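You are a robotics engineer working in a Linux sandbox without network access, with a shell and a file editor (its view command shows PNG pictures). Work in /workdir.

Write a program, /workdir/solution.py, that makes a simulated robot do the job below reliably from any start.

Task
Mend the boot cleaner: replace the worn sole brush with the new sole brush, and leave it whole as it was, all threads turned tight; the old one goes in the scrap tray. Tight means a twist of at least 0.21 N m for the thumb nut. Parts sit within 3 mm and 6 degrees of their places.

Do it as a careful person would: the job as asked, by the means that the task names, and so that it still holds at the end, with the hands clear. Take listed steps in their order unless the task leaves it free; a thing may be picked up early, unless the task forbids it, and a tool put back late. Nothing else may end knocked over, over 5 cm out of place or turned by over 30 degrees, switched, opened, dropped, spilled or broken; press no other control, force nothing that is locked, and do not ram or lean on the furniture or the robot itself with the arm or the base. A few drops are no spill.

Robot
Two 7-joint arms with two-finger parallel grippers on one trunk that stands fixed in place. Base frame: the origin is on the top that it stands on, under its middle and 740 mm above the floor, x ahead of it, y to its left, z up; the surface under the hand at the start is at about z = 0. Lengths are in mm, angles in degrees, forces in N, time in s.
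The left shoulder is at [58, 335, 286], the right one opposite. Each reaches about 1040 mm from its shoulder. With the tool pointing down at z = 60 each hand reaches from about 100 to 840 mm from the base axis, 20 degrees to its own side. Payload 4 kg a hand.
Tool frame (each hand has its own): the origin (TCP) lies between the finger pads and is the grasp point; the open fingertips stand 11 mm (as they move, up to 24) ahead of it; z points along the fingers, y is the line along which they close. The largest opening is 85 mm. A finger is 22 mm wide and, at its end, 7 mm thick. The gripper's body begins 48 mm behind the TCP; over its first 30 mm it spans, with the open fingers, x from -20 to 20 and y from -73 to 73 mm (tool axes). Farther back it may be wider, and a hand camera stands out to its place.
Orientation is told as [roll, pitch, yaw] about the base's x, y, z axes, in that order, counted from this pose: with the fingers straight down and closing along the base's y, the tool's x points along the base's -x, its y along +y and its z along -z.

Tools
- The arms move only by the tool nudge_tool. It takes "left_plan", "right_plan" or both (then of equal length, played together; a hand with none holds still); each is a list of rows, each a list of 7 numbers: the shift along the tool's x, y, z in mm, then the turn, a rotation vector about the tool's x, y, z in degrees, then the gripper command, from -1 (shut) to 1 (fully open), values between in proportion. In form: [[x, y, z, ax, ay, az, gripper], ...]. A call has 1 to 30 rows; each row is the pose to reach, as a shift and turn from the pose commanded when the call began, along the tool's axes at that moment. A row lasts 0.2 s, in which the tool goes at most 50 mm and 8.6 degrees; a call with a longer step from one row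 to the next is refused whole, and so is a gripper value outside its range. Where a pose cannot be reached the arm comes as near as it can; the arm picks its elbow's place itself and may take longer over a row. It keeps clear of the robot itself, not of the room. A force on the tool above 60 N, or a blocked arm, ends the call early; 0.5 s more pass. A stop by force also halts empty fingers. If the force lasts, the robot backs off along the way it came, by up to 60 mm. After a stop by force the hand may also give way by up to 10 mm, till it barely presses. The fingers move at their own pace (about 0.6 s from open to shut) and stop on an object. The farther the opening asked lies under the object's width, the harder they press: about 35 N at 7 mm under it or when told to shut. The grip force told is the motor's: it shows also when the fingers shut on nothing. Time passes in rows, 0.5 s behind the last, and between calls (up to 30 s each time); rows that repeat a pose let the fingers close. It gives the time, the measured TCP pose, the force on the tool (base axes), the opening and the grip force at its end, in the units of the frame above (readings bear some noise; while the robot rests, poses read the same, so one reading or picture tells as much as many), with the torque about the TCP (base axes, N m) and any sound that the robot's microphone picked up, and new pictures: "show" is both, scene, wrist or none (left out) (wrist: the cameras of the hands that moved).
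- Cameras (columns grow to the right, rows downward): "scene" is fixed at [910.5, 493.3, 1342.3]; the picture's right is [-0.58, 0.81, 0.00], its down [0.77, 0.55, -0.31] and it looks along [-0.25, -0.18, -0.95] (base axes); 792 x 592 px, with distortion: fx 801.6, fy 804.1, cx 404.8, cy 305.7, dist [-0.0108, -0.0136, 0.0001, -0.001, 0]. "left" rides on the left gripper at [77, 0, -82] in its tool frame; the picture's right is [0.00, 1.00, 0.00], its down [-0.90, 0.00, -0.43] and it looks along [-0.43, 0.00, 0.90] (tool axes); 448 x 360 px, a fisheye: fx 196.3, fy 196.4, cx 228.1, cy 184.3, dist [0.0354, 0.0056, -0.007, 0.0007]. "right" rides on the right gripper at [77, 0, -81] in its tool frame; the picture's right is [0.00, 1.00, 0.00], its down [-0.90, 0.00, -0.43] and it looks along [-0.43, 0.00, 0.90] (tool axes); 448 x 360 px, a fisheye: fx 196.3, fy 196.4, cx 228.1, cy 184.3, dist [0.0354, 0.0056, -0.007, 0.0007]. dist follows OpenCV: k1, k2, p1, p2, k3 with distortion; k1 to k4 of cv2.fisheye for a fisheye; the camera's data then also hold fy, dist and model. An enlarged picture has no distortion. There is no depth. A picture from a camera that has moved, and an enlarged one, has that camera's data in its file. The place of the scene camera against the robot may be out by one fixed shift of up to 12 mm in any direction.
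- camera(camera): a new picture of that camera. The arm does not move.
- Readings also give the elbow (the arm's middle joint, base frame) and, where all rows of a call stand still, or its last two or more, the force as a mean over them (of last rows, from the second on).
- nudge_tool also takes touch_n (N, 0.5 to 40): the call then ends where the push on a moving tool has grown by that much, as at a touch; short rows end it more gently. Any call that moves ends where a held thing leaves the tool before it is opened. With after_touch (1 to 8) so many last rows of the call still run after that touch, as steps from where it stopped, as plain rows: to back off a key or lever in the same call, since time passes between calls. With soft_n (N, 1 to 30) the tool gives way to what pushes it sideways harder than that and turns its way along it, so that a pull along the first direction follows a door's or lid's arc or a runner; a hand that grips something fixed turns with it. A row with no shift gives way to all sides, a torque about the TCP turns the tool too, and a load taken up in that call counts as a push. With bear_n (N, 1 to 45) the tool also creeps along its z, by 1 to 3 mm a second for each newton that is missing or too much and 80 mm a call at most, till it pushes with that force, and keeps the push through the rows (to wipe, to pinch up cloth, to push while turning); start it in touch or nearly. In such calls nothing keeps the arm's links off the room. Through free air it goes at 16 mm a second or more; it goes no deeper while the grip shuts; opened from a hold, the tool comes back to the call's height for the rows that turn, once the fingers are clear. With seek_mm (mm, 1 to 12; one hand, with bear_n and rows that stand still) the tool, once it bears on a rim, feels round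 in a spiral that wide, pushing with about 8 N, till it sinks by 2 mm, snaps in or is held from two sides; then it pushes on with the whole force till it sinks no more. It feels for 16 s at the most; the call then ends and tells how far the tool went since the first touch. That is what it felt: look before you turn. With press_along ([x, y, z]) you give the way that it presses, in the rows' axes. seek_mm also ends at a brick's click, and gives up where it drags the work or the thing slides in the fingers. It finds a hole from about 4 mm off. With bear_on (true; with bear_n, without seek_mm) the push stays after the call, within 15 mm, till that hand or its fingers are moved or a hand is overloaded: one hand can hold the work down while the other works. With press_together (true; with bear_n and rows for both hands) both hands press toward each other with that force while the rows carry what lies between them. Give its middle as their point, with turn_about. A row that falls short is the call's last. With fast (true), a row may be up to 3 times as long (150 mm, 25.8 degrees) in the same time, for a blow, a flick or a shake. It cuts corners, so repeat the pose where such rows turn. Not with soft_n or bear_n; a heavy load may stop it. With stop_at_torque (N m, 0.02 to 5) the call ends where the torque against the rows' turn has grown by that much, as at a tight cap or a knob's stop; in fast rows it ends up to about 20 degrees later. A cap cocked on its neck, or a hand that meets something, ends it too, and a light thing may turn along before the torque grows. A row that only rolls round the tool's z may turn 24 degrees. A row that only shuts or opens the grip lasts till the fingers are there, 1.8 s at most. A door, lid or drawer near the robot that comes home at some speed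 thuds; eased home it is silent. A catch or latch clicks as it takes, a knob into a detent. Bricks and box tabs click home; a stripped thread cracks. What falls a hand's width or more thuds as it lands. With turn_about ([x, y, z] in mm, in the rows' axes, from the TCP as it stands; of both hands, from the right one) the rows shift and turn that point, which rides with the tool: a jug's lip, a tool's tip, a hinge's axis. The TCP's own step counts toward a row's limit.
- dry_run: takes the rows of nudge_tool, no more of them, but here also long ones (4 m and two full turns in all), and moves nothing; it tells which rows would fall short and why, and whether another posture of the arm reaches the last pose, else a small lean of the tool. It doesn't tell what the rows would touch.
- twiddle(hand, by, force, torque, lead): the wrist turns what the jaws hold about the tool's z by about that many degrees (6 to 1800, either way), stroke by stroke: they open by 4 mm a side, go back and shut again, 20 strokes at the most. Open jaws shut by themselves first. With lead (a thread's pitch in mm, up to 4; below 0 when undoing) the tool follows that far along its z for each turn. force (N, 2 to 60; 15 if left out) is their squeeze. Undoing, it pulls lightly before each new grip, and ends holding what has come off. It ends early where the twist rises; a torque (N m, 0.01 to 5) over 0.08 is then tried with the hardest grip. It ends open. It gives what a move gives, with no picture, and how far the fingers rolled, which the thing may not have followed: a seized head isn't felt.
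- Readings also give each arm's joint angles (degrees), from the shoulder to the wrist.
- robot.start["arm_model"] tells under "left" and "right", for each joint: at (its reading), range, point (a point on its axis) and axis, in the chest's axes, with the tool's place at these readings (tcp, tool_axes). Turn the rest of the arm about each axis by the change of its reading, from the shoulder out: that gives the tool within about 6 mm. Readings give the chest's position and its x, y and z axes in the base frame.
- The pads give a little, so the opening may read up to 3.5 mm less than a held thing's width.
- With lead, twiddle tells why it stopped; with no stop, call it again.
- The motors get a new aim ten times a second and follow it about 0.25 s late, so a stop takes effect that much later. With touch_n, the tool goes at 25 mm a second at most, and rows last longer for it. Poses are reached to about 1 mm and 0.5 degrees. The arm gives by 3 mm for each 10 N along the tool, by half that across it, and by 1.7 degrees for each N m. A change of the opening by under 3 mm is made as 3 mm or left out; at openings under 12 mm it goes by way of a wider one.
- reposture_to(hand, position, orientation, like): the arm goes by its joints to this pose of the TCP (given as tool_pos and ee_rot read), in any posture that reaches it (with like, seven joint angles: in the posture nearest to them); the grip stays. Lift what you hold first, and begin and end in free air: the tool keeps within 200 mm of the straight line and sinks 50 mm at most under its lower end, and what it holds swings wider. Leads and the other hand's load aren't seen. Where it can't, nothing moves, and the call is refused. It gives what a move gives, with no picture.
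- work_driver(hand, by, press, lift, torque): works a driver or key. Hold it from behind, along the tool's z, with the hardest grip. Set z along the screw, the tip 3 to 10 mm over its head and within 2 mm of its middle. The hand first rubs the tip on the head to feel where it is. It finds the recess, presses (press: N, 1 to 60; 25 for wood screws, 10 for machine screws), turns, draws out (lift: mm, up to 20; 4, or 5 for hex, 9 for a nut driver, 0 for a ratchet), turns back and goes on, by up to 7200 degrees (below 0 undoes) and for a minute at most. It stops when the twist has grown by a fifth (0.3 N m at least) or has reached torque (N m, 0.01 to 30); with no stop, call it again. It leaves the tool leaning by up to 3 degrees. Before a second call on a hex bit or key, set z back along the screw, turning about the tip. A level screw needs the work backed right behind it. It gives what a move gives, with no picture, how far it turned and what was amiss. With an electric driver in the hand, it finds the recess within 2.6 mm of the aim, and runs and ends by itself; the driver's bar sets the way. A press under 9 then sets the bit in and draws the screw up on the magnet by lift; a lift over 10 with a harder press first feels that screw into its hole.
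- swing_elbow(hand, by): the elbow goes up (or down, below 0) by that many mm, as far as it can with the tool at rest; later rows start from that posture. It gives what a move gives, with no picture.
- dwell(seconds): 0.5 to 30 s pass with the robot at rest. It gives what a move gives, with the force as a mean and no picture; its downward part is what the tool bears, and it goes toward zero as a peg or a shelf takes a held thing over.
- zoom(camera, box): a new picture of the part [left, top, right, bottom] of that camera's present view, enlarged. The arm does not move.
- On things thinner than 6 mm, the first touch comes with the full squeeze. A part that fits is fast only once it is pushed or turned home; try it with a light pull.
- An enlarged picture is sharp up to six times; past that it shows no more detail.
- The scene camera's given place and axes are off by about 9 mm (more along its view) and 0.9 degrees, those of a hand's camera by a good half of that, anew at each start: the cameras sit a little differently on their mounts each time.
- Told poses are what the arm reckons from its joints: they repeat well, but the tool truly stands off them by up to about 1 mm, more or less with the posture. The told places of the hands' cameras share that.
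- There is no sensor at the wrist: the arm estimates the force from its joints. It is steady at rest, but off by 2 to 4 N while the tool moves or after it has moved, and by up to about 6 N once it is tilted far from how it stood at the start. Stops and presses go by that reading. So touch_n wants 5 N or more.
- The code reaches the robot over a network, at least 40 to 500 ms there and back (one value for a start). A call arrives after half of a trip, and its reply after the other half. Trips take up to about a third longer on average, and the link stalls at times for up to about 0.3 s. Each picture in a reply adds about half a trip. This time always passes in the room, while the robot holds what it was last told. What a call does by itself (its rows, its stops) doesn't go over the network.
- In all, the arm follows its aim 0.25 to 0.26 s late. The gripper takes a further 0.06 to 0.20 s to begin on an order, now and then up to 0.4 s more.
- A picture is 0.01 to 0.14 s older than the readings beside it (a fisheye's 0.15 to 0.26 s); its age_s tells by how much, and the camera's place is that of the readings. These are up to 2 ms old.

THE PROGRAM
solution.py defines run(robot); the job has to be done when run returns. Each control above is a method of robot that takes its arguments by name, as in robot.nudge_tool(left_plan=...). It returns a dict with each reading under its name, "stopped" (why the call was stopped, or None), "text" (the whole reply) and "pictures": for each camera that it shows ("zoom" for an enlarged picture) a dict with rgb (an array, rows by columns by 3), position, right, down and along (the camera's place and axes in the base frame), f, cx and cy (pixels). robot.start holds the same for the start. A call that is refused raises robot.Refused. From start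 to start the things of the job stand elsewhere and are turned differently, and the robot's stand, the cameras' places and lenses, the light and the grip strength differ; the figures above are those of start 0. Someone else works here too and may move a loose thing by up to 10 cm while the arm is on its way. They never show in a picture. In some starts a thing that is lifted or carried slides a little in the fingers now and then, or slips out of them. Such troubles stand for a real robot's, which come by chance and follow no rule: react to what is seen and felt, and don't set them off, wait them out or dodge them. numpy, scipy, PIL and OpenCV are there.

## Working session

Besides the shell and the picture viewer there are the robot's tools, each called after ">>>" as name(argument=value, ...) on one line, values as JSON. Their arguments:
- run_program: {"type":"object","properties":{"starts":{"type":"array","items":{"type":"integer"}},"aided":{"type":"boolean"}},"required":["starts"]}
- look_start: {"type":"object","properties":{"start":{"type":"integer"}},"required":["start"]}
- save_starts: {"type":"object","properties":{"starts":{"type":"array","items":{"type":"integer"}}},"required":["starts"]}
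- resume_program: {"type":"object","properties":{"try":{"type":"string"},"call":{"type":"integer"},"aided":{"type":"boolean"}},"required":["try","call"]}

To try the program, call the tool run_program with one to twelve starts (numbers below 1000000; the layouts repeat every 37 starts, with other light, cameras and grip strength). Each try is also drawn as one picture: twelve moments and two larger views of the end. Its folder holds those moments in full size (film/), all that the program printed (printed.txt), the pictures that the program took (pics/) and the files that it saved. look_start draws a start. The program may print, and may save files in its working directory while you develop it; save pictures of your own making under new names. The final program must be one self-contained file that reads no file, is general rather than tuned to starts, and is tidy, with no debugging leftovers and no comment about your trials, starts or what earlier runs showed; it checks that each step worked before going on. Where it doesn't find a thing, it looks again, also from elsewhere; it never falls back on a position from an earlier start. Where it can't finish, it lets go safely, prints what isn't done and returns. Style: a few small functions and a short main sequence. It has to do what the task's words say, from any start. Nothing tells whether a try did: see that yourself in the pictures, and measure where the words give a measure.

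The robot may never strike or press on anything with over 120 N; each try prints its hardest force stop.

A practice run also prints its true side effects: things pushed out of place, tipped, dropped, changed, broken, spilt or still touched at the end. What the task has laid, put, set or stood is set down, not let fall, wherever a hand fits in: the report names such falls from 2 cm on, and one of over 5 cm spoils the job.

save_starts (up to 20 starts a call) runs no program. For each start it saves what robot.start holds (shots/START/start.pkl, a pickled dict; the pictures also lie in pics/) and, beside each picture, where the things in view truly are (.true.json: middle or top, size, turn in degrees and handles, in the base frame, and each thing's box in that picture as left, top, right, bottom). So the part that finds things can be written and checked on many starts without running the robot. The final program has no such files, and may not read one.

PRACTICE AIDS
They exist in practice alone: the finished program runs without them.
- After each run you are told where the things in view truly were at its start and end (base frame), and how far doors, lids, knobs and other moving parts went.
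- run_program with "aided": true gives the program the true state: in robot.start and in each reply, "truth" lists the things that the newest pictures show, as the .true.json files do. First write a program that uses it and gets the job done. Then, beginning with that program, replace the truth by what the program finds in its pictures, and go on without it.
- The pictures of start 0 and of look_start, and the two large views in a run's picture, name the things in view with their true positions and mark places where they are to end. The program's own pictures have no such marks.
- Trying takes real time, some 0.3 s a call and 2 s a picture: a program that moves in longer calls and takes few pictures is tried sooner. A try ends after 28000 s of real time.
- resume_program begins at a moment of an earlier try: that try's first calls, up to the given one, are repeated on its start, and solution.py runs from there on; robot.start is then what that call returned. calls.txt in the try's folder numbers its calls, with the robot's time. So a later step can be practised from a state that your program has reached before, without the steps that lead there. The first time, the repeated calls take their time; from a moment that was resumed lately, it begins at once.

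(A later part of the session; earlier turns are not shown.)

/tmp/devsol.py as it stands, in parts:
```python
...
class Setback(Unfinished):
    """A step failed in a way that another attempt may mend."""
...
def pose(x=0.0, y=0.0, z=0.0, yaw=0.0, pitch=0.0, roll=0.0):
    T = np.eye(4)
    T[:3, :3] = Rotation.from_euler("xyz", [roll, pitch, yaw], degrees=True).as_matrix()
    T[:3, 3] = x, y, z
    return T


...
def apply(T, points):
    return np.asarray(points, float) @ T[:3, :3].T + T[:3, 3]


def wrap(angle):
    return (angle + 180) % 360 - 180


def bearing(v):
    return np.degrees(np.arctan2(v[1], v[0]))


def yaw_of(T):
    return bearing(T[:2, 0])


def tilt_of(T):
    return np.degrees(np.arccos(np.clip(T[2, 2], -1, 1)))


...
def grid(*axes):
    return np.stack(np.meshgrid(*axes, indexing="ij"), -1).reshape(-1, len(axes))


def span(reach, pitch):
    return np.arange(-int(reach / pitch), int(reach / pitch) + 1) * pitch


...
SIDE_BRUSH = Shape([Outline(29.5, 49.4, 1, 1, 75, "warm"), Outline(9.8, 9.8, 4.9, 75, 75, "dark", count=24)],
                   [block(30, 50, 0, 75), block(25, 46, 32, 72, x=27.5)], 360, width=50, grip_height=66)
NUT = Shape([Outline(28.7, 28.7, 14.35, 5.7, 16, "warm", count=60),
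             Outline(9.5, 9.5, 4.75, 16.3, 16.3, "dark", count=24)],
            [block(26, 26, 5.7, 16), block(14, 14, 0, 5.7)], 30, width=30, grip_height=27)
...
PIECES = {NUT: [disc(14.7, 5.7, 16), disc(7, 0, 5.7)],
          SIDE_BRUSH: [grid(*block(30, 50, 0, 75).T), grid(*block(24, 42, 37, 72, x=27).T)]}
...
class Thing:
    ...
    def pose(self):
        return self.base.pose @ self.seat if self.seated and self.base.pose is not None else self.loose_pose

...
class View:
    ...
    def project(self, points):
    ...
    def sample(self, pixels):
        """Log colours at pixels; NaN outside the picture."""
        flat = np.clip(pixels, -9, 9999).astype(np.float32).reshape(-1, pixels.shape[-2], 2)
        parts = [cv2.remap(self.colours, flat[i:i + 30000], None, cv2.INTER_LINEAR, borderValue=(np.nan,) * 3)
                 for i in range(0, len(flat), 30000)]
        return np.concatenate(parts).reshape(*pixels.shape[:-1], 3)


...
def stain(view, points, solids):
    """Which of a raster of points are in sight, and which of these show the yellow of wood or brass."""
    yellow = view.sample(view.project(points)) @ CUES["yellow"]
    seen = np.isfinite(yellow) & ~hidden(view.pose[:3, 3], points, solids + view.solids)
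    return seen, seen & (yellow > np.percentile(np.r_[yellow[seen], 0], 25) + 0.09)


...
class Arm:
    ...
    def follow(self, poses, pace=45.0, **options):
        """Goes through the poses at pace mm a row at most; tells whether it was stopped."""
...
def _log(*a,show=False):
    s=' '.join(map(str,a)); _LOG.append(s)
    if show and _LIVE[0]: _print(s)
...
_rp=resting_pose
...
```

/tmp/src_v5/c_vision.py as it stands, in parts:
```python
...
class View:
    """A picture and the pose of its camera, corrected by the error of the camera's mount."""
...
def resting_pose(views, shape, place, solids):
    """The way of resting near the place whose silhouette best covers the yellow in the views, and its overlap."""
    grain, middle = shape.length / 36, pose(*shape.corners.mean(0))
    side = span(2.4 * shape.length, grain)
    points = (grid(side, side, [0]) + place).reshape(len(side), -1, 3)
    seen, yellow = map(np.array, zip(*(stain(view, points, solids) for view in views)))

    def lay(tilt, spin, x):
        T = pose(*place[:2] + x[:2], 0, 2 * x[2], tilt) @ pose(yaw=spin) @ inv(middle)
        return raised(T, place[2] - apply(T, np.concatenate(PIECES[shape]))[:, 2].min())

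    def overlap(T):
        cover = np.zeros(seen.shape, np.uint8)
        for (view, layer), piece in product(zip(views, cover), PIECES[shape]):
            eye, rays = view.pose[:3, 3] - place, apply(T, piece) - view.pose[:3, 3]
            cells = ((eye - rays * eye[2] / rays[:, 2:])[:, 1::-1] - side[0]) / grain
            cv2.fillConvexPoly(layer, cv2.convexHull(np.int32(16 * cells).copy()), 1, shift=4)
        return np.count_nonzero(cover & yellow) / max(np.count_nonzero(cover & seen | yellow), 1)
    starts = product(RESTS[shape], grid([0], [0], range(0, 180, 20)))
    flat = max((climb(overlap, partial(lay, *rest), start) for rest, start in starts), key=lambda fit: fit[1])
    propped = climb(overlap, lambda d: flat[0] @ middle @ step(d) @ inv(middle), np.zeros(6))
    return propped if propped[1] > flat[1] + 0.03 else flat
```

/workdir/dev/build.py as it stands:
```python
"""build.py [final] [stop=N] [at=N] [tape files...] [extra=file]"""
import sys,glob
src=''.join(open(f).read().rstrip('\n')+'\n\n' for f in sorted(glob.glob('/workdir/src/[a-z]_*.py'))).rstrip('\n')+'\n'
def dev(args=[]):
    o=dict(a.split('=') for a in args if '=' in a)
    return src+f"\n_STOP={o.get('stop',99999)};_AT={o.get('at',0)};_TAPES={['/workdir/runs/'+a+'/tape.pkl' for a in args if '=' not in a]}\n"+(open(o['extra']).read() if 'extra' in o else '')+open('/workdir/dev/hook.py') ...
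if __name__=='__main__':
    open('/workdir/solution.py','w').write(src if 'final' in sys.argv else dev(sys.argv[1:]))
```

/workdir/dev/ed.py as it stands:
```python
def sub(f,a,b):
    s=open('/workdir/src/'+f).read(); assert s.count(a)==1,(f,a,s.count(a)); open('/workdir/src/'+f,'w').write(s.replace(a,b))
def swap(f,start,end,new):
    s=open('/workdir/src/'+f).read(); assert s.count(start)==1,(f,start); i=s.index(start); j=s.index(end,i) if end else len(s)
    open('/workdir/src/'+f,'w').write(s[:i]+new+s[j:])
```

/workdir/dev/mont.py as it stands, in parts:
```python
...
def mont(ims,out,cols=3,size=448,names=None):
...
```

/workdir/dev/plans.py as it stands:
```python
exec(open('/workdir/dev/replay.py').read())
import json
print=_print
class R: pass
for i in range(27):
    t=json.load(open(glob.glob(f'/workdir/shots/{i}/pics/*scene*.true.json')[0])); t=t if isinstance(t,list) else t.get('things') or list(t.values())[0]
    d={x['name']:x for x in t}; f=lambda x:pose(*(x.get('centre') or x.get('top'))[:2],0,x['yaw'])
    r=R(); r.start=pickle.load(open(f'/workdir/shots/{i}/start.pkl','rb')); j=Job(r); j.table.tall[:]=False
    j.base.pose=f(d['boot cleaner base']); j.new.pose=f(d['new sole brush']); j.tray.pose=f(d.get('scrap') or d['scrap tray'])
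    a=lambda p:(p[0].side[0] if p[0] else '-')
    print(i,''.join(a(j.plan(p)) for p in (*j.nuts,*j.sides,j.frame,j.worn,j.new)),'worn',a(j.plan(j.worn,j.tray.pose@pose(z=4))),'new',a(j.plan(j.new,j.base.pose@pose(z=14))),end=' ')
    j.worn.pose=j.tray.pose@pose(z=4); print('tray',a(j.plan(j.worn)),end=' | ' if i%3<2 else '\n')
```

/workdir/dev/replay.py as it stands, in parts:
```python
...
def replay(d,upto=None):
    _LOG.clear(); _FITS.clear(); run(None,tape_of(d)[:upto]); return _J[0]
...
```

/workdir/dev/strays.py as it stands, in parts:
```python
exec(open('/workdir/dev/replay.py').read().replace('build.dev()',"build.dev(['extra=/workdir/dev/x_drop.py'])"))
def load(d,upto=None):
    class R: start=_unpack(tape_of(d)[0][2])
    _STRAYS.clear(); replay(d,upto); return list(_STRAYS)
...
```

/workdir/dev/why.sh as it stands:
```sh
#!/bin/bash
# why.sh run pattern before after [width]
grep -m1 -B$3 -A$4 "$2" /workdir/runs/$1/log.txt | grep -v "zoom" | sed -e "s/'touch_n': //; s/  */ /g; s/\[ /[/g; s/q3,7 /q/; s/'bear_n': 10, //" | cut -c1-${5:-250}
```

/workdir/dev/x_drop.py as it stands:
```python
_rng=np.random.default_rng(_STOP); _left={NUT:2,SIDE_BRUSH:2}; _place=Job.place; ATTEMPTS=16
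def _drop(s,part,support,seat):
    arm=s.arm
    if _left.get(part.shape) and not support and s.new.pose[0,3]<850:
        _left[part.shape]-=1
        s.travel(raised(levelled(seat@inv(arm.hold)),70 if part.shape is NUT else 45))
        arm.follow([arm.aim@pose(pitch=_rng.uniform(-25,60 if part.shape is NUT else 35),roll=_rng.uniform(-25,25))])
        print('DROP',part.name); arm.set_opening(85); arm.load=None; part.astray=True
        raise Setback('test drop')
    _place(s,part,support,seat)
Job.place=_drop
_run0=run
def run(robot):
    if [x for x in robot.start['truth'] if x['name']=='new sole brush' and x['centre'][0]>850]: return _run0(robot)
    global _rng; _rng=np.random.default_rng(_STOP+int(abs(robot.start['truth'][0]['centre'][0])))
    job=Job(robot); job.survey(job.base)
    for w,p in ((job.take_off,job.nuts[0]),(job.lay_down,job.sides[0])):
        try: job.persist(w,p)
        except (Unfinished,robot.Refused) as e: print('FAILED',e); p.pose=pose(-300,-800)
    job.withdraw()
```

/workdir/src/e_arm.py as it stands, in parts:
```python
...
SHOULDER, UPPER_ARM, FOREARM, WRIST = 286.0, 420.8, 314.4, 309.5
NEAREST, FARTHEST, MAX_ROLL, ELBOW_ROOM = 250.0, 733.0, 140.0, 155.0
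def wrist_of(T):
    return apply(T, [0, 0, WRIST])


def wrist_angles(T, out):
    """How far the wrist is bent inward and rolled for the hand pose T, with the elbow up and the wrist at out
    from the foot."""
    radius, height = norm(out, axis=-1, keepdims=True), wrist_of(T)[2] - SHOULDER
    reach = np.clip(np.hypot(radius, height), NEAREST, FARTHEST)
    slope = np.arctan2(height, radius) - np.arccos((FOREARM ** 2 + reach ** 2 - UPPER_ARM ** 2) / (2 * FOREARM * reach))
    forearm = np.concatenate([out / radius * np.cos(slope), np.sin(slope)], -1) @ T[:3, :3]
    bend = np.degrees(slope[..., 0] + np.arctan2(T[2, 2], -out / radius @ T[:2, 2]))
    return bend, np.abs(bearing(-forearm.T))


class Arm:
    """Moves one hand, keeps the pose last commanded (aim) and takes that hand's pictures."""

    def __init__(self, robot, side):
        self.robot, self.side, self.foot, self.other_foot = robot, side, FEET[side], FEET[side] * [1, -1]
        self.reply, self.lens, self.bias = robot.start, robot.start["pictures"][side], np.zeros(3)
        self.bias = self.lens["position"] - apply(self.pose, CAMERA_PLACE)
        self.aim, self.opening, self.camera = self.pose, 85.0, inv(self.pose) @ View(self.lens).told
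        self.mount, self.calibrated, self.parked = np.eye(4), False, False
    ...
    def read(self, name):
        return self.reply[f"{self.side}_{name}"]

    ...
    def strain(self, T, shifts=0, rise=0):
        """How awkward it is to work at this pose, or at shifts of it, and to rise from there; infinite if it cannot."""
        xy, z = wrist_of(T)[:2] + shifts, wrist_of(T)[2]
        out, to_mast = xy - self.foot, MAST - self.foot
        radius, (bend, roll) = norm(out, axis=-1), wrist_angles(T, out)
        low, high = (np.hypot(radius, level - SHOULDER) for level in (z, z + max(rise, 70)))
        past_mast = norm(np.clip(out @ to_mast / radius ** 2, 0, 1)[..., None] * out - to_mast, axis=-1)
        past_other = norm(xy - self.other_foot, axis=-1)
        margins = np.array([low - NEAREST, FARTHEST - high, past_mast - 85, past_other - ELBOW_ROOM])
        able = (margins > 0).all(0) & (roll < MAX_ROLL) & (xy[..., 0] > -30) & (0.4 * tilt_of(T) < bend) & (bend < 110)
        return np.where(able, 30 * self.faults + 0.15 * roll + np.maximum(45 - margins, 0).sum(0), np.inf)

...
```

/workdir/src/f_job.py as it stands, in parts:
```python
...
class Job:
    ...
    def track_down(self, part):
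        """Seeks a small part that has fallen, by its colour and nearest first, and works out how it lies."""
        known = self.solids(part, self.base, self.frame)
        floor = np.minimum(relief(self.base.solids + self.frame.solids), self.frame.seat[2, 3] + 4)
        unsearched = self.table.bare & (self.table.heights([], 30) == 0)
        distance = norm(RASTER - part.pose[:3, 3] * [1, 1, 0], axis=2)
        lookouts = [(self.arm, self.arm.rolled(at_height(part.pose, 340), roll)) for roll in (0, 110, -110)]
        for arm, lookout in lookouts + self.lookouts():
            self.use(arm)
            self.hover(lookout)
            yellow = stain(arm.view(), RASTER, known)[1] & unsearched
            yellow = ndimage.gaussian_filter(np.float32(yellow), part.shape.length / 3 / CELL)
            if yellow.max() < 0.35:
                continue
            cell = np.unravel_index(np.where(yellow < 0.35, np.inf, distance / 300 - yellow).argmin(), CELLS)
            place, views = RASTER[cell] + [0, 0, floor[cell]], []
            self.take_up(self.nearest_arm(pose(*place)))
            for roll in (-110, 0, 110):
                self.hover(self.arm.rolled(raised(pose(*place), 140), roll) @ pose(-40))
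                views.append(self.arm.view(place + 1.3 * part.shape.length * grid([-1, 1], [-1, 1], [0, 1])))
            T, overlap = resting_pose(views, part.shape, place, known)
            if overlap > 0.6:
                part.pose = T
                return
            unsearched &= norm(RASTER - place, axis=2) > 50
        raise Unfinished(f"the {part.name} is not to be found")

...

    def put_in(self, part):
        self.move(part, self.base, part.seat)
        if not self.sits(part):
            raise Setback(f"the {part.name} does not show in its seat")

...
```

View /tmp/m.png

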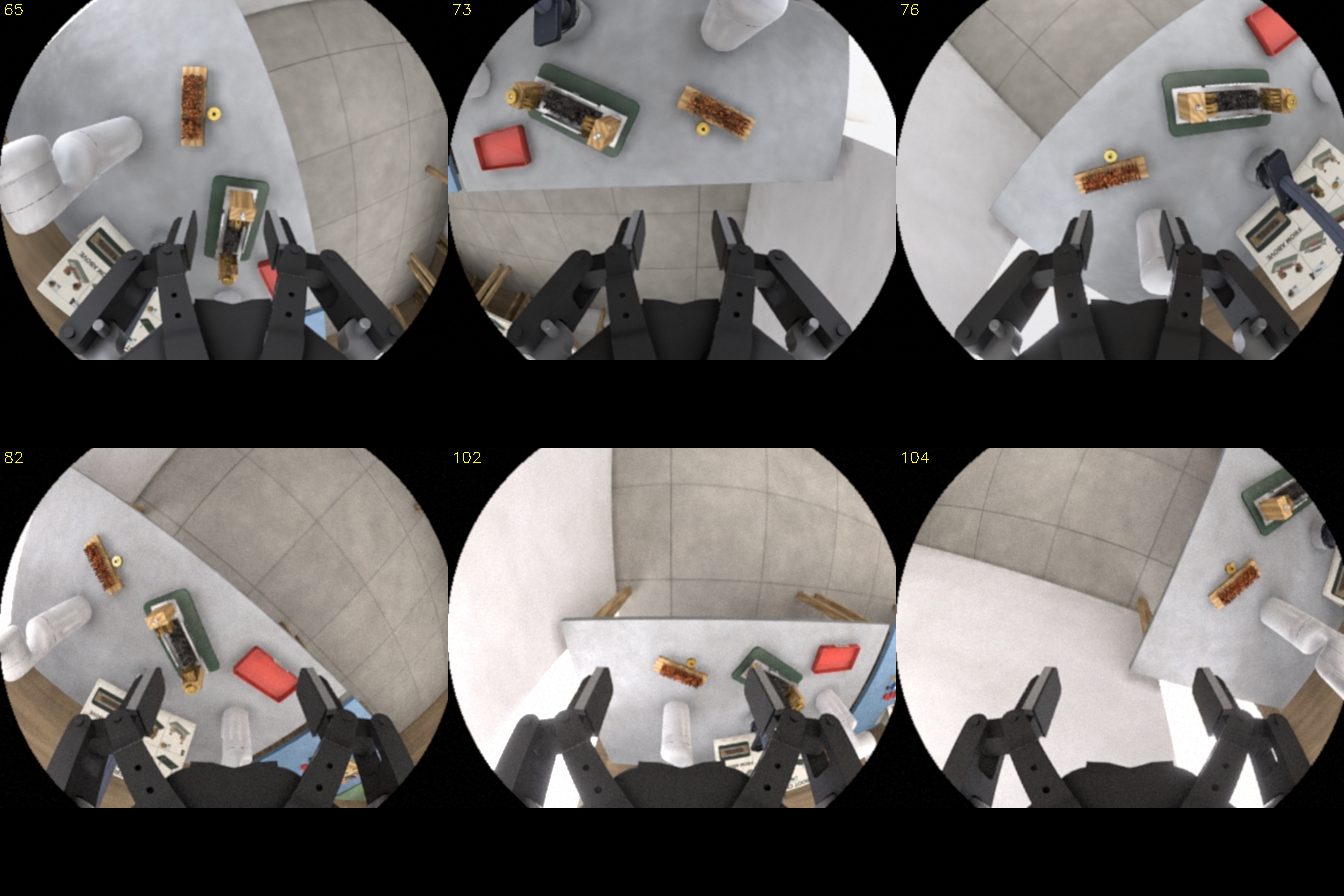

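```bash
cd /workdir; cat dev/strays.py; python3 - <<'E'
exec(open('dev/ed.py').read())
swap('e_arm.py','def wrist_angles(','class Arm:','''def wrist_bend(T, out):
    """How far the wrist is bent inward for the hand pose T, with the elbow up and the wrist at out from the foot."""
    radius, height = norm(out, axis=-1), wrist_of(T)[2] - SHOULDER
    reach = np.clip(np.hypot(radius, height), NEAREST, FARTHEST)
    droop = np.arccos((FOREARM ** 2 + reach ** 2 - UPPER_ARM ** 2) / (2 * FOREARM * reach))
    return np.degrees(np.arctan2(height, radius) - droop + np.arctan2(T[2, 2], -out @ T[:2, 2] / radius))


''')
sub('e_arm.py','''        radius, (bend, roll) = norm(out, axis=-1), wrist_angles(T, out)
''','''        radius, bend, roll = norm(out, axis=-1), wrist_bend(T, out), np.abs(wrap(yaw_of(T) - bearing(-out.T)))
''')
sub('e_arm.py','30 * self.faults','100 * self.faults')
sub('f_job.py','''        known = self.solids(part, self.base, self.frame)
''','''        known = [(T, box + [[-6], [6]]) for T, box in self.solids(part, self.base, self.frame)]
''')
sub('f_job.py','''    def put_in(self, part):
''','''    def put_in(self, part):
        part.spot = None
''')
E
cat > /tmp/c.py <<'E'
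import sys
sys.path.insert(0,'/workdir/dev'); import build
_d=build.dev; build.dev=lambda a=[]:_d(['stop=2001','extra=dev/x_drop.py'])
exec(open('/workdir/dev/replay.py').read())
print=_print
replay('026_start4',73)
ims=[]
for views,shape,place,solids,T,o in _STRAYS:
    print(o,T[:3,3])
    side=span(2.4*shape.length,shape.length/36); points=(grid(side,side,[0])+place).reshape(len(side),-1,3)
    for v in views:
        seen,y=stain(v,points,solids); c=np.uint8(np.clip(np.exp(np.nan_to_num(v.sample(v.project(points))))-25,0,255))[:,:,::-1].copy()
        ims+=[c,np.uint8(np.dstack([seen*90,y*255,y*255]))]
mont(ims,'/tmp/m.png',6,220,['']*len(ims))
E
python3 /tmp/c.py 2>&1 | tail -4
```

```text
exec(open('/workdir/dev/replay.py').read().replace('build.dev()',"build.dev(['extra=/workdir/dev/x_drop.py'])"))
def load(d,upto=None):
    class R: start=_unpack(tape_of(d)[0][2])
    _STRAYS.clear(); replay(d,upto); return list(_STRAYS)
def show(items,cols=6,size=260):
    ims,names=[],[]
    for i,(views,shape,place,solids,T,o) in items:
        for v in views:
            im=v.lens['rgb'][:,:,::-1].copy(); y=v.colours@np.float32(CUES['yellow']); m=np.uint8(y>np.percentile(y,25)+0.09)
            cv2.drawContours(im,cv2.findContours(m,cv2.RETR_LIST,cv2.CHAIN_APPROX_NONE)[0],-1,(255,255,0),1)
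            for b in PIECES[shape]: cv2.polylines(im,[cv2.convexHull(np.int32(v.project(apply(T,b))))],True,(255,0,255),2)
            ims.append(im); names.append(f'{i} t{tilt_of(T):.0f} {o:.2f}')
    mont(ims,'/tmp/m.png',cols,size,names)
DROP thumb nut
test drop; trying again
0.5616477272727273 [276.2 284.1   0. ]
```

View /tmp/m.png

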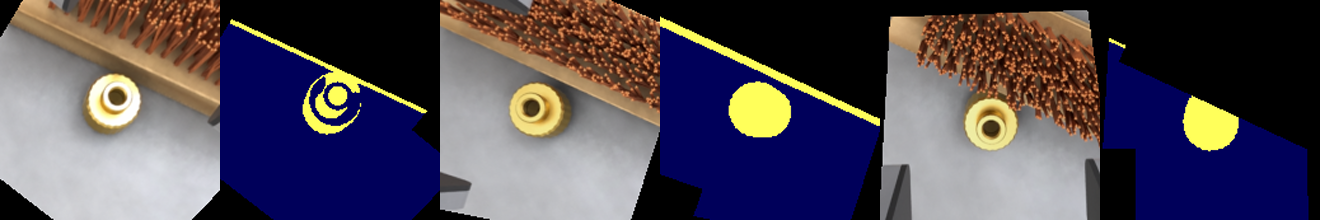

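```bash
cd /workdir; cat > dev/stray_set.py <<'E'
import sys,pickle,io,contextlib
d=sys.argv[1]; g={}
exec(compile(open(f'/workdir/runs/{d}/solution.py').read(),'s','exec'),g)
out=[]; rp=g['resting_pose']
def f(views,shape,place,solids):
    T,o=rp(views,shape,place,solids)
    out.append((d,[(v.lens,v.pose,v.solids) for v in views],shape is g['NUT'],place,solids,T,o)); return T,o
g['resting_pose']=f
with contextlib.redirect_stdout(io.StringIO()): g['run'](None,pickle.load(open(f'/workdir/runs/{d}/tape.pkl','rb')))
pickle.dump(out,open(f'/tmp/strays_{d}.pkl','wb')); print(d,len(out))
E
nproc; ls -d runs/02[3-6]* | xargs -n1 basename | grep -v start14 | xargs -P4 -n1 python3 dev/stray_set.py 2>&1 | tail -12
```

```text
2
024_start16 0
023_start9 1
024_start9 2
026_start16 3
025_start16 18
026_start2 1
025_start9 25
026_start4 17
026_start7 4
026_start9 8
023_start16 38
```

```bash
cd /workdir; python3 - <<'E'
exec(open('dev/ed.py').read())
sub('c_vision.py','''    seen, yellow = map(np.array, zip(*(stain(view, points, solids) for view in views)))
''','''    seen, yellow = map(np.array, zip(*(stain(view, points, solids) for view in views)))
    dab = cv2.getStructuringElement(cv2.MORPH_ELLIPSE, (9, 9))[None]
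    yellow = seen & ndimage.binary_opening(ndimage.binary_closing(yellow, dab), dab)
''')
E
cat > dev/stray_eval.py <<'E'
exec(open('/workdir/dev/replay.py').read()); print=_print
items=[x for f in sorted(glob.glob('/tmp/strays_*.pkl')) for x in pickle.load(open(f,'rb'))]
last=None; keep=[]; same=0
for i,(d,vs,isnut,place,solids,T0,o0) in enumerate(items):
    if d=='025_start16' and o0<0.3 or last is not None and norm(last-T0[:3,3])<3: continue
    last=T0[:3,3]; views=[]
    for lens,P,s in vs: v=View(lens); v.pose,v.solids=P,s; views.append(v)
    shape=NUT if isnut else SIDE_BRUSH; known=[(T,b+[[-6],[6]]) for T,b in solids]
    T,o=_rp(views,shape,place,known); c=shape.corners.mean(0)
    dp=norm(apply(T,c)-apply(T0,c)); da=np.degrees(np.arccos(np.clip(T[:3,2]@T0[:3,2],-1,1)))
    if dp>2 or da>8 or o<0.75: print(i,d,'nut' if isnut else 'side',f'old t{tilt_of(T0):.0f} {o0:.2f} new t{tilt_of(T):.0f} {o:.2f} dp {dp:.1f} da {da:.0f}'); keep.append((i,(views,shape,place,known,T,o)))
    else: same+=1
print('same',same)
ims,names=[],[]
for i,(views,shape,place,solids,T,o) in keep[:12]:
    for v in views:
        im=v.lens['rgb'][:,:,::-1].copy()
        for b in PIECES[shape]: cv2.polylines(im,[cv2.convexHull(np.int32(v.project(apply(T,b))))],True,(255,0,255),2)
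        ims.append(im); names.append(f'{i} t{tilt_of(T):.0f} {o:.2f}')
mont(ims,'/tmp/m.png',6,220,names)
E
timeout 560 python3 dev/stray_eval.py 2>&1 | tail -30
```

```text
1 023_start16 nut old t90 0.70 new t90 0.85 dp 4.6 da 178
7 023_start16 nut old t90 0.71 new t90 0.86 dp 4.0 da 177
11 023_start16 side old t56 0.75 new t85 0.90 dp 8.8 da 29
12 023_start16 side old t90 0.82 new t90 0.90 dp 12.6 da 27
13 023_start16 side old t90 0.81 new t90 0.90 dp 11.3 da 30
14 023_start16 side old t90 0.81 new t90 0.90 dp 13.4 da 29
16 023_start16 side old t90 0.82 new t90 0.91 dp 12.0 da 26
17 023_start16 side old t90 0.75 new t90 0.90 dp 7.4 da 17
18 023_start16 side old t0 0.87 new t0 0.89 dp 2.3 da 0
20 023_start16 side old t90 0.79 new t80 0.92 dp 9.9 da 26
71 025_start9 side old t79 0.77 new t75 0.92 dp 2.8 da 5
88 026_start4 nut old t0 0.37 new t12 0.84 dp 2.3 da 12
89 026_start4 nut old t0 0.00 new t0 0.00 dp 0.0 da 0
90 026_start4 nut old t0 0.00 new t0 0.00 dp 0.0 da 0
91 026_start4 nut old t90 0.44 new t0 0.00 dp 20.6 da 90
92 026_start4 nut old t0 0.00 new t0 0.00 dp 0.0 da 0
same 47
```

View /tmp/m.png

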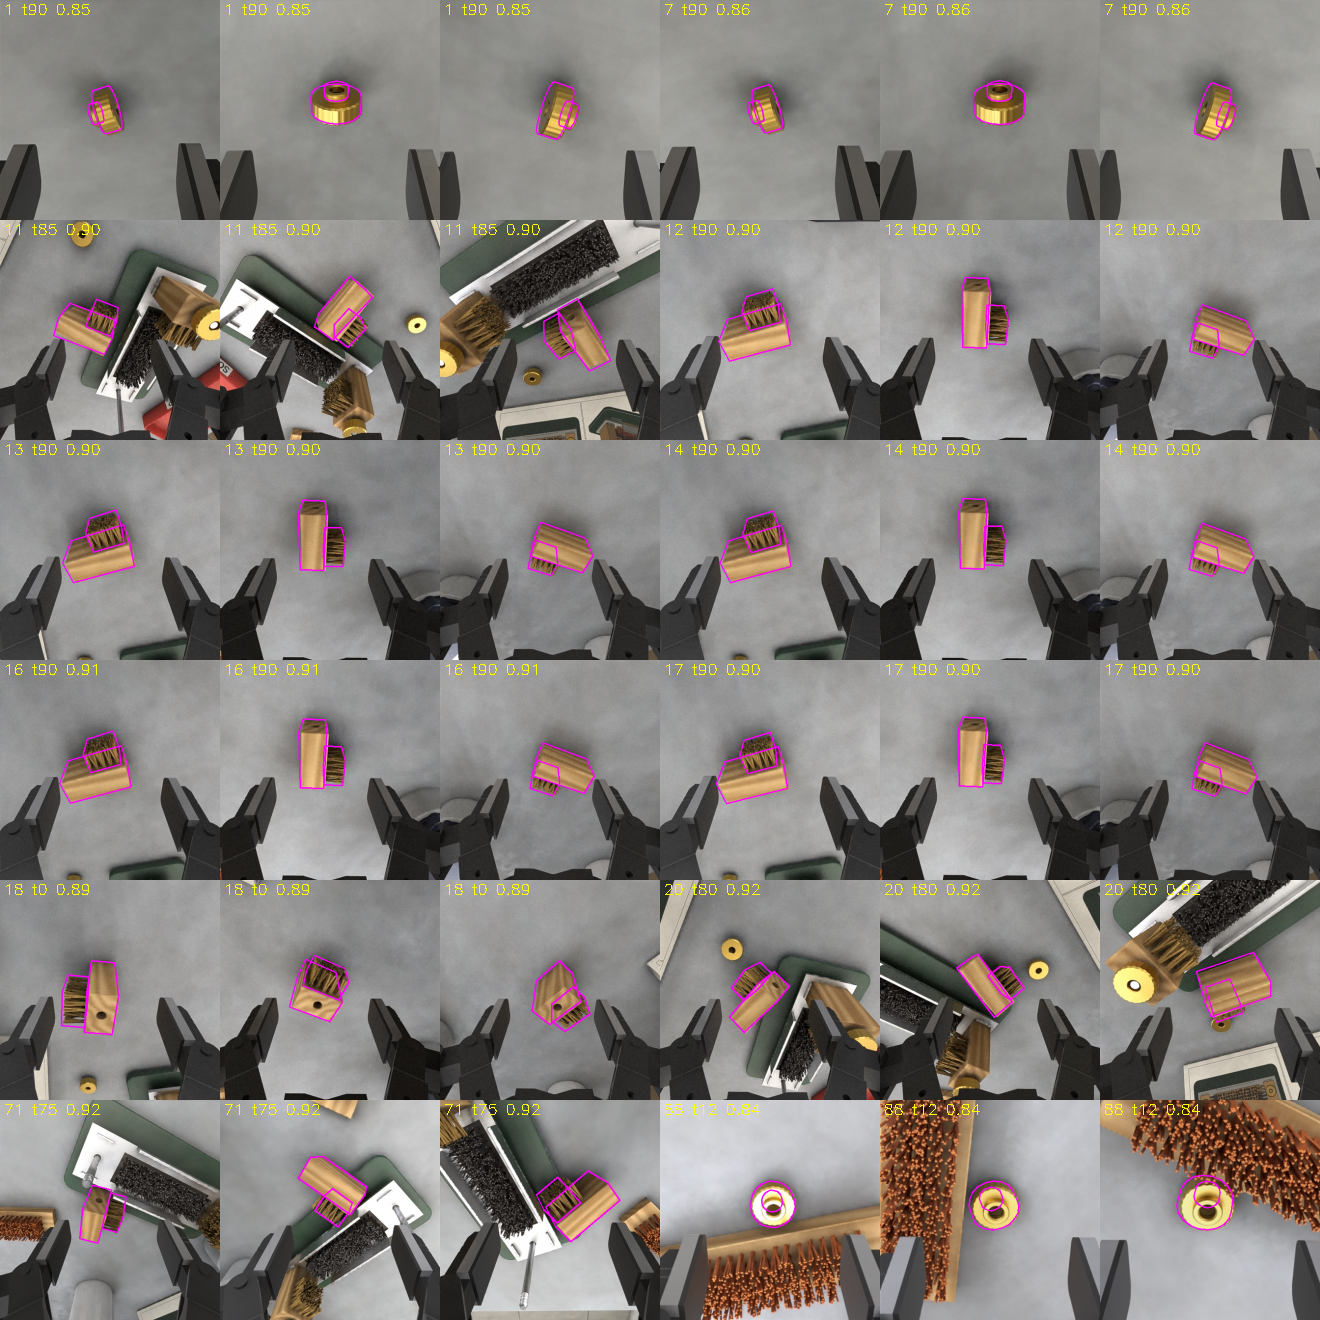

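```bash
cd /workdir; python3 - <<'E'
s=open('dev/x_drop.py').read()
s=s.replace("        arm.follow([arm.aim@pose(","        with suppress(Setback): arm.follow([arm.aim@pose(").replace("70 if part.shape is NUT else 45","60 if part.shape is NUT else 32")
s=s.replace("print('DROP',part.name);","_log('DROP',part.name);").replace("raise Setback('test drop')","raise Setback('drop '+part.name[:4])")
open('dev/x_drop.py','w').write(s)
E
python3 dev/plans.py; python3 dev/build.py stop=2002 extra=dev/x_drop.py
```

```text
0 llllllr worn l new - tray l | 1 rlrlllr worn l new r tray l | 2 llllrrr worn l new r tray l
3 rlllrrr worn l new r tray l | 4 rrrlrrr worn l new r tray l | 5 rlllrrr worn l new r tray l
6 llrlllr worn l new r tray l | 7 llrlllr worn l new r tray l | 8 llrlllr worn - new l tray r
9 rrrlrrr worn l new r tray l | 10 rlrlrrl worn r new l tray r | 11 llrlllr worn l new r tray l
12 llrlllr worn l new r tray l | 13 llrlrrr worn l new r tray l | 14 rlrrll- worn r new - tray r
15 lrrlllr worn l new r tray l | 16 rlllrrr worn l new r tray l | 17 rrrrlll worn r new l tray r
18 llrlrrr worn l new r tray l | 19 rlrlrrr worn l new r tray l | 20 rlllllr worn l new r tray l
21 rlrlllr worn l new r tray l | 22 llrlllr worn l new r tray l | 23 llllrrr worn l new r tray l
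24 llllrrr worn l new r tray l | 25 rlllrrr worn l new r tray l | 26 rlllrrr worn l new r tray l
```

>>> run_program(starts=[16,4,7,2,13], aided=true)

```text
start 16: the program ran to its end; ended at 871 s after 320 calls; force stops 0; side effects: none; picture: runs/028_start16/film.png
truly, at the start (base frame, mm): boot cleaner base middle [546.0, 73.0, 62.0], turned -163.0 degrees; keeper frame middle [546.0, 73.0, 42.0], turned -163.0 degrees; new sole brush middle [279.0, 309.0, 20.0], turned 131.0 degrees; side brush middle [630.0, 99.0, 71.0], turned -163.0 degrees; side brush middle [461.0, 48.0, 71.0], turned 17.0 degrees; thumb nut middle [641.0, 102.0, 117.0], turned -163.0 degrees; thumb nut middle [450.0, 44.0, 117.0], turned -163.0 degrees; worn sole brush middle [546.0, 73.0, 34.0], turned -163.0 degrees; scrap top [600.0, 283.0, 4.0], turned -3.0 degrees; scrap tray middle [600.0, 283.0, 15.0], turned -3.0 degrees; leaflet middle [581.0, -262.0, 133.0], turned 179.0 degrees
truly, at the end (base frame, mm): boot cleaner base middle [546.0, 73.0, 62.0], turned -163.0 degrees; keeper frame middle [546.0, 73.0, 42.0], turned -163.0 degrees; new sole brush middle [279.0, 309.0, 20.0], turned 131.0 degrees; side brush middle [559.0, -72.0, 38.0], turned -165.0 degrees; side brush middle [461.0, 48.0, 71.0], turned 17.0 degrees; thumb nut middle [460.0, -93.0, 8.0], turned -95.0 degrees; thumb nut middle [450.0, 44.0, 117.0], turned -163.0 degrees; worn sole brush middle [546.0, 73.0, 34.0], turned -163.0 degrees; scrap top [600.0, 283.0, 4.0], turned -3.0 degrees; leaflet middle [581.0, -264.0, 133.0], turned 180.0 degrees; scrap tray middle [600.0, 283.0, 15.0], turned -3.0 degrees
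>> drop thum; trying again
>> drop thum; trying again
>> drop side; trying again
>> the fingers missed the side brush; trying again
>> drop side; trying again
calls 320 time 870.8 cpu 35

start 4: the program ran to its end; ended at 604 s after 241 calls; force stops 0; side effects: none; picture: runs/028_start4/film.png
truly, at the start (base frame, mm): boot cleaner base middle [209.0, 5.0, 62.0], turned 59.0 degrees; keeper frame middle [209.0, 5.0, 42.0], turned 59.0 degrees; new sole brush middle [242.0, 315.0, 20.0], turned 64.0 degrees; side brush middle [164.0, -71.0, 71.0], turned 59.0 degrees; side brush middle [254.0, 81.0, 71.0], turned -121.0 degrees; thumb nut middle [158.0, -81.0, 117.0], turned 59.0 degrees; thumb nut middle [260.0, 91.0, 117.0], turned 59.0 degrees; worn sole brush middle [209.0, 5.0, 34.0], turned 59.0 degrees; scrap top [275.0, -280.0, 4.0], turned 90.0 degrees; scrap tray middle [275.0, -280.0, 15.0], turned 90.0 degrees
truly, at the end (base frame, mm): boot cleaner base middle [209.0, 5.0, 62.0], turned 59.0 degrees; keeper frame middle [209.0, 5.0, 42.0], turned 59.0 degrees; new sole brush middle [242.0, 315.0, 20.0], turned 64.0 degrees; side brush middle [164.0, -71.0, 71.0], turned 59.0 degrees; side brush middle [283.0, 198.0, 38.0], turned -31.0 degrees; thumb nut middle [158.0, -81.0, 117.0], turned 59.0 degrees; thumb nut middle [306.0, -100.0, 8.0], turned 2.0 degrees; worn sole brush middle [209.0, 5.0, 34.0], turned 59.0 degrees; scrap top [275.0, -280.0, 4.0], turned 90.0 degrees
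>> drop thum; trying again
>> drop thum; trying again
>> drop side; trying again
>> drop side; trying again
calls 241 time 603.4 cpu 29

start 7: the program ran to its end; ended at 618 s after 247 calls; force stops 0; side effects: none; picture: runs/028_start7/film.png
truly, at the start (base frame, mm): boot cleaner base middle [487.0, 78.0, 62.0], turned -175.0 degrees; keeper frame middle [487.0, 78.0, 42.0], turned -175.0 degrees; new sole brush middle [182.0, 249.0, 20.0], turned -101.0 degrees; side brush middle [575.0, 86.0, 71.0], turned -175.0 degrees; side brush middle [399.0, 71.0, 71.0], turned 5.0 degrees; thumb nut middle [587.0, 87.0, 117.0], turned -175.0 degrees; thumb nut middle [388.0, 70.0, 117.0], turned -175.0 degrees; worn sole brush middle [487.0, 78.0, 34.0], turned -175.0 degrees; scrap top [780.0, 275.0, 4.0], turned 180.0 degrees; leaflet middle [491.0, -186.0, 133.0], turned -174.0 degrees
truly, at the end (base frame, mm): boot cleaner base middle [487.0, 78.0, 62.0], turned -175.0 degrees; keeper frame middle [487.0, 78.0, 42.0], turned -175.0 degrees; new sole brush middle [182.0, 249.0, 20.0], turned -101.0 degrees; side brush middle [264.0, 100.0, 38.0], turned 134.0 degrees; side brush middle [399.0, 71.0, 71.0], turned 5.0 degrees; thumb nut middle [276.0, -70.0, 8.0], turned 134.0 degrees; thumb nut middle [388.0, 70.0, 117.0], turned -175.0 degrees; worn sole brush middle [487.0, 78.0, 34.0], turned -175.0 degrees; scrap top [780.0, 275.0, 4.0], turned 180.0 degrees; leaflet middle [491.0, -186.0, 133.0], turned -174.0 degrees
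>> the thumb nut slipped from the fingers; trying again
>> drop thum; trying again
>> the fingers missed the thumb nut; trying again
>> FAILED there is no room to put the thumb nut down
>> drop side; trying again
>> drop side; trying again
calls 247 time 618.0 cpu 34

start 2: the program ran to its end; ended at 1226 s after 466 calls; force stops 0; side effects: none; picture: runs/028_start2/film.png
truly, at the start (base frame, mm): boot cleaner base middle [544.0, 64.0, 62.0], turned -150.0 degrees; keeper frame middle [544.0, 64.0, 42.0], turned -150.0 degrees; new sole brush middle [278.0, 220.0, 20.0], turned 176.0 degrees; side brush middle [620.0, 108.0, 71.0], turned -150.0 degrees; side brush middle [467.0, 20.0, 71.0], turned 30.0 degrees; thumb nut middle [631.0, 114.0, 117.0], turned -150.0 degrees; thumb nut middle [457.0, 14.0, 117.0], turned -150.0 degrees; worn sole brush middle [544.0, 64.0, 34.0], turned -150.0 degrees; scrap top [780.0, 275.0, 4.0], turned 180.0 degrees; leaflet middle [350.0, -246.0, 133.0], turned 166.0 degrees
truly, at the end (base frame, mm): boot cleaner base middle [544.0, 64.0, 62.0], turned -150.0 degrees; keeper frame middle [544.0, 64.0, 42.0], turned -150.0 degrees; new sole brush middle [277.0, 221.0, 20.0], turned 176.0 degrees; side brush middle [466.0, 200.0, 38.0], turned 164.0 degrees; side brush middle [467.0, 20.0, 71.0], turned 30.0 degrees; thumb nut middle [353.0, 106.0, 8.0], turned 125.0 degrees; thumb nut middle [457.0, 14.0, 117.0], turned -150.0 degrees; worn sole brush middle [544.0, 64.0, 34.0], turned -150.0 degrees; scrap top [780.0, 275.0, 4.0], turned 180.0 degrees; scrap tray middle [780.0, 275.0, 15.0], turned 180.0 degrees
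>> drop thum; trying again
>> the fingers met something on their way to the thumb nut; trying again
>> the fingers met something on their way to the thumb nut; trying again
>> the fingers met something on their way to the thumb nut; trying again
>> the fingers met something on their way to the thumb nut; trying again
>> the fingers met something on their way to the thumb nut; trying again
>> drop thum; trying again
>> drop side; trying again
>> the fingers met something on their way to the side brush; trying again
>> the fingers met something on their way to the side brush; trying again
>> the fingers met something on their way to the side brush; trying again
>> the fingers met something on their way to the side brush; trying again
>> the fingers missed the side brush; trying again
>> the fingers met something on their way to the side brush; trying again
>> the fingers met something on their way to the side brush; trying again
>> the fingers met something on their way to the side brush; trying again
>> drop side; trying again
calls 466 time 1226.3 cpu 61

start 13: the program ran to its end; ended at 434 s after 175 calls; force stops 0; side effects: bs side1 is still touched; picture: runs/028_start13/film.png
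truly, at the start (base frame, mm): boot cleaner base middle [202.0, -31.0, 62.0], turned 81.0 degrees; keeper frame middle [202.0, -31.0, 42.0], turned 81.0 degrees; new sole brush middle [253.0, 225.0, 20.0], turned 102.0 degrees; side brush middle [188.0, -118.0, 71.0], turned 81.0 degrees; side brush middle [217.0, 56.0, 71.0], turned -99.0 degrees; thumb nut middle [186.0, -129.0, 117.0], turned 81.0 degrees; thumb nut middle [219.0, 68.0, 117.0], turned 81.0 degrees; worn sole brush middle [202.0, -31.0, 34.0], turned 81.0 degrees; scrap top [225.0, -330.0, 4.0], turned 90.0 degrees; scrap tray middle [225.0, -330.0, 15.0], turned 90.0 degrees
truly, at the end (base frame, mm): 
>> drop thum; trying again
>> FAILED there is no room to put the thumb nut down
>> drop side; trying again
>> the right arm did not get where it was sent; trying again
>> the right arm did not get where it was sent; trying again
>> the right arm did not get where it was sent; trying again
>> the right arm did not get where it was sent; trying again
>> the right arm did not get where it was sent; trying again
>> the right arm did not get where it was sent; trying again
>> the right arm did not get where it was sent; trying again
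>> the right arm did not get where it was sent; trying again
>> the right arm did not get where it was sent; trying again
>> the right arm did not get where it was sent; trying again
>> the right arm did not get where it was sent; trying again
>> the right arm did not get where it was sent; trying again
>> the right arm did not get where it was sent; trying again
>> FAILED the side brush could not be brought to its place
Traceback (most recent call last):
  File "solution.py", line 1351, in run
    try: _run(r)
         ~~~~^^^
  File "solution.py", line 1261, in run
    job.withdraw()
    ~~~~~~~~~~~~^^
  File "solution.py", line 1160, in withdraw
    arm.set_down()
    ~~~~~~~~~~~~^^
  File "solution.py", line 647, in set_down
    self.feel(at_height(self.aim, 0), pace=1.5)
    ~~~~~~~~~^^^^^^^^^^^^^^^^^^^^^^^^^^^^^^^^^^
  File "solution.py", line 624, in feel
    return self.follow([T], pace, touch_n=force)
           ~~~~~~~~~~~^^^^^^^^^^^^^^^^^^^^^^^^^^
  File "solution.py", line 619, in follow
    return any(self.play([(step_between(self.aim, T), self.opening) for T in rows[i:i + 21]], **options)
  File "solution.py", line 619, in <genexpr>
    return any(self.play([(step_between(self.aim, T), self.opening) for T in rows[i:i + 21]], **options)
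               ~~~~~~~~~^^^^^^^^^^^^^^^^^^^^^^^^^^^^^^^^^^^^^^^^^^^^^^^^^^^^^^^^^^^^^^^^^^^^^^^^^^^^^^^^
  File "solution.py", line 609, in play
    raise Setback(f"the {self.side} arm did not get where it was sent")
<run_path>.Setback: the right arm did not get where it was sent

calls 175 time 434.2 cpu 25
```

```bash
cd /workdir; dev/why.sh 028_start13 'did not get' 9 4 260; echo; dev/why.sh 028_start13 'no room' 3 0 200; dev/why.sh 028_start7 'no room' 3 0 200;  dev/why.sh 028_start7 'missed' 7 0 200
```

```text
 fit#158 SIDE_BRUSH [305.6 318.5 0.2 -0.5 0. 0. ] share 0.87
 fit#158 SIDE_BRUSH [305.6 318.5 0.2 -0.5 0. 0. ] share 0.87
 fit#158 SIDE_BRUSH [305.6 318.4 -0.1 -0.5 0.4 0. ] share 0.87
 hold change [-0.1 1.1 -0.6 -0. -0. 0.6] now [-0.1 1.1 -66.6 0.6 0. 0. ]
 #159 r 4 {7} t412.2 p[303.9 316.8 73.6] r[-0.2 0. -0.9] F[-0.3 -1.5 -0.4] Tz-0.08 o50.3/32.5 q-12,106 
 #160 r 1 {12} t413.1 p[303.8 317.8 81. ] r[-0.2 0. -0.9] F[-1.1 -1.3 0. ] Tz0.04 o50.3/32.8 q-12,106 
place side brush
 #161 r 21 t416.8 p[184.7 237.6 286.9] r[-0.1 0. -51.4] F[-0.2 -1.4 -0.9] Tz-0.11 o50.3/32.0 q-6,49 ['right hand out of reach, approached as far as the arm can: row 15 (row 15: the arm would meet the other arm; short by 5.0 mm and 2.0 degrees)']
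>> the right arm did not get where it was sent; trying again
place side brush
 #162 r 21 t418.0 p[184.8 238. 286.6] r[-0.1 0. -51.8] F[-0.1 -1.3 -0.9] Tz-0.07 o50.3/33.2 q-6,48 ['right hand out of reach, approached as far as the arm can: row 3 (row 3: the arm would meet the other arm; short by 7.0 mm and 7.0 degrees)']
>> the right arm did not get where it was sent; trying again
place side brush

 #90 r 21 t253.5 p[452.6 -222.8 453.2] r[0.2 0.3 -142.9] F[-0.2 -2.3 -1.6] Tz-0.14 o48.4/0.0 q39,31 
 #91 r 11 t256.4 p[388.8 -330. 662.1] r[0.4 40.2 -179.8] F[-1.1 0.5 -1.6] Tz-0.01 o48.4/0.0 q20,-17 
 #92 l 6 t258.4 p[419.8 328.8 480.5] r[-0.1 0. -179.9] F[0.1 0.2 -0.1] Tz0.04 o48.4/0.1 q-39,-7 
>> FAILED there is no room to put the thumb nut down
 fit#130 BASE [486.3 82.5 4.1 4.9 0.2 0.7] share 0.99
 fit#130 BASE [491. 76.4 3.5 4.9 -0.1 -0.2] share 0.98
 calib [3.88, 0.9, 5.05, -0.0, -0.13, 0.0] [486.8 78.2 0. 4.9 0. 0. ] 0.19
>> FAILED there is no room to put the thumb nut down
 rest [271.6 -67.3 8.3] tilt 179 yaw -121 xz -0.0 overlap 0.93 | true [([292.0, -15.0, 68.0], 18, -167.0)]
turn_up thumb nut
fetch thumb nut
 #102 l 21 t285.9 p[302.6 -25.2 281.1] r[-9. 5.4 103. ] F[1.1 1.3 0.8] Tz0.07 o54.3/0.0 q9,15 
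 #103 l 10 t288.4 p[269.8 -64.4 281.1] r[-11.9 7.2 58.9] F[-0.2 0.1 2. ] Tz0.0 o54.3/0.0 q-0,58 
 #104 l 6 {6.0} t299.0 p[269.8 -64. 31.4] r[-11.9 7.2 58.9] F[0.6 -1.6 1.6] Tz0.08 o54.3/0.1 q0,58 
 #105 l 1 t300.6 p[269.7 -64.3 33.5] r[-12.2 7.2 58.9] F[1. -1.2 5. ] Tz0.03 o22.8/19.7 q0,58 
>> the fingers missed the thumb nut; trying again
```

```bash
cd /workdir; grep -B4 'met something\|missed' runs/028_start2/log.txt | grep 'rest\|touch\|>>' | sed -e "s/'touch_n': //; s/  */ /g; s/\[ /[/g; s/q3,7 /q/" | cut -c1-135 | grep -v '^>>' | head -30; grep rest runs/028_start2/log.txt | cut -c1-130 | head -20
```

```text
 #77 l 2 {6.0} t262.3 p[398.9 88.5 34.3] r[0.3 0.1 -150.9] F[-2.1 -0.9 -1. ] Tz0.15 o54.3/0.4 q2,-62 ['STOP2 touch']
 #90 l 1 {6.0} t297.3 p[397.7 88.9 33.4] r[-1.9 0.7 83.2] F[0.7 -2.2 0.4] Tz0.01 o54.3/0.2 q-19,37 ['STOP1 touch']
 #102 l 1 {6.0} t329.3 p[398.8 88.5 33.7] r[1. 1.6 178.4] F[-2.2 -3.3 -0.1] Tz0.03 o54.3/0.0 q0,-34 ['STOP1 touch']
 #114 l 2 {6.0} t362.7 p[397.8 88.7 33.6] r[1.8 1.3 -160.6] F[-2.6 0.3 1.3] Tz0.18 o54.3/0.1 q10,-42 ['STOP2 touch']
 #127 l 1 {6.0} t397.4 p[397. 88.7 33.2] r[-2. 0.8 84.9] F[-1.8 -1.6 0. ] Tz0.06 o54.3/0.1 q-8,48 ['STOP1 touch']
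 #256 l 2 {6.0} t702.1 p[371.5 153.2 52. ] r[-0.6 -0.1 150.2] F[-0.8 -1.5 1.4] Tz0.26 o74.5/0.8 q1,-0 ['STOP2 touch']
 #269 l 2 {6.0} t736.0 p[370.4 150.3 52.2] r[-0.2 -0.2 148.6] F[-2.1 -0.7 0.9] Tz0.29 o74.8/1.0 q4,6 ['STOP2 touch']
 #281 l 2 {6.0} t769.2 p[368.3 146.1 52.8] r[-0.3 -0.1 149.9] F[-2.4 0.5 2. ] Tz0.05 o74.8/1.2 q8,8 ['STOP2 touch']
 #295 l 2 {6.0} t805.2 p[368.3 146.3 51. ] r[-0.4 0. 147.7] F[-1.1 -3.1 1.6] Tz0.07 o74.0/0.2 q-3,-3 ['STOP2 touch']
 #322 r 2 {6.0} t872.7 p[368.3 145.4 51.3] r[0.4 -0.1 -35.5] F[0.8 -0.2 1.8] Tz0.01 o74.8/1.6 q-8,81 
 #335 r 2 {6.0} t907.9 p[359.8 155.4 53.2] r[0.3 0.2 -56.8] F[1.8 -0.8 0.9] Tz-0.19 o74.0/0.4 q-8,60 ['STOP2 touch']
 #347 r 2 {6.0} t939.7 p[356.4 153.1 52.9] r[0.4 0.1 -54.7] F[2.1 0.1 1.6] Tz-0.03 o74.5/0.7 q-11,59 ['STOP2 touch']
 #359 r 1 {6.0} t971.0 p[356.2 153.2 49.2] r[0.7 0.3 -54.5] F[0.2 1.8 -0.7] Tz-0.14 o74.5/0.1 q-15,56 ['STOP1 touch']
    rest [397.7  87.3   8.3] tilt 179 yaw 149 xz -0.0 overlap 0.95 | true [([374.0, 126.0, 69.0], 27, -162.0)]
    rest [397.9  87.    8.3] tilt 179 yaw -126 xz -0.0 overlap 0.95 | true [([374.0, 126.0, 69.0], 27, -162.0)]
    rest [397.9  87.    8.3] tilt 179 yaw 149 xz -0.0 overlap 0.95 | true [([374.0, 126.0, 69.0], 27, -162.0)]
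    rest [397.9  87.3   8.3] tilt 179 yaw 110 xz -0.0 overlap 0.94 | true [([374.0, 126.0, 69.0], 27, -162.0)]
    rest [397.8  86.8   8.3] tilt 179 yaw -95 xz -0.0 overlap 0.95 | true [([374.0, 126.0, 69.0], 27, -162.0)]
    rest [397.9  87.1   8.3] tilt 179 yaw -171 xz -0.0 overlap 0.95 | true [([374.0, 126.0, 69.0], 27, -162.0)]
    rest [343.8 101.2  14.7] tilt 90 yaw -149 xz -1.0 overlap 0.93 | true [([343.0, 102.0, 15.0], 90, -60.0)]
    rest [351.2 106.7   8. ] tilt 0 yaw 5 xz 0.0 overlap 0.95 | true [([352.0, 108.0, 8.0], 0, 105.0)]
    rest [377.5 112.4   8. ] tilt 0 yaw 11 xz 0.0 overlap 0.95 | true [([378.0, 113.0, 8.0], 0, 96.0)]
    rest [383.7 143.8  32.1] tilt 94 yaw -122 xz 0.4 overlap 0.86 | true [([386.0, 156.0, 30.0], 80, 90.0)]
    rest [382.4 140.4  35.5] tilt 99 yaw -129 xz 0.6 overlap 0.84 | true [([385.0, 153.0, 31.0], 79, 90.0)]
    rest [380.7 137.7  32.9] tilt 95 yaw -122 xz 0.4 overlap 0.84 | true [([384.0, 150.0, 31.0], 78, 89.0)]
    rest [379.6 136.4  36. ] tilt 98 yaw -128 xz 0.6 overlap 0.83 | true [([384.0, 148.0, 31.0], 77, 89.0)]
    rest [378.4 134.5  37.7] tilt 96 yaw -130 xz 0.6 overlap 0.83 | true [([382.0, 146.0, 31.0], 78, 85.0)]
    rest [366.2 142.5  31. ] tilt 102 yaw -151 xz 0.4 overlap 0.83 | true [([374.0, 151.0, 30.0], 90, 55.0)]
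    rest [363.7 139.8  30.9] tilt 104 yaw -150 xz 0.4 overlap 0.82 | true [([371.0, 149.0, 30.0], 90, 56.0)]
    rest [362.4 138.2  25. ] tilt 90 yaw -145 xz -0.0 overlap 0.77 | true [([368.0, 146.0, 31.0], 90, 57.0)]
    rest [360.8 136.7  25. ] tilt 90 yaw -145 xz -0.0 overlap 0.78 | true [([365.0, 146.0, 31.0], 90, 54.0)]
    rest [447.6 198.6  37.5] tilt 0 yaw 135 xz 0.0 overlap 0.90 | true [([449.0, 199.0, 38.0], 0, 135.0)]
    rest [425.3 263.7  25. ] tilt 90 yaw -59 xz -0.0 overlap 0.91 | true [([424.0, 265.0, 25.0], 90, -60.0)]
```

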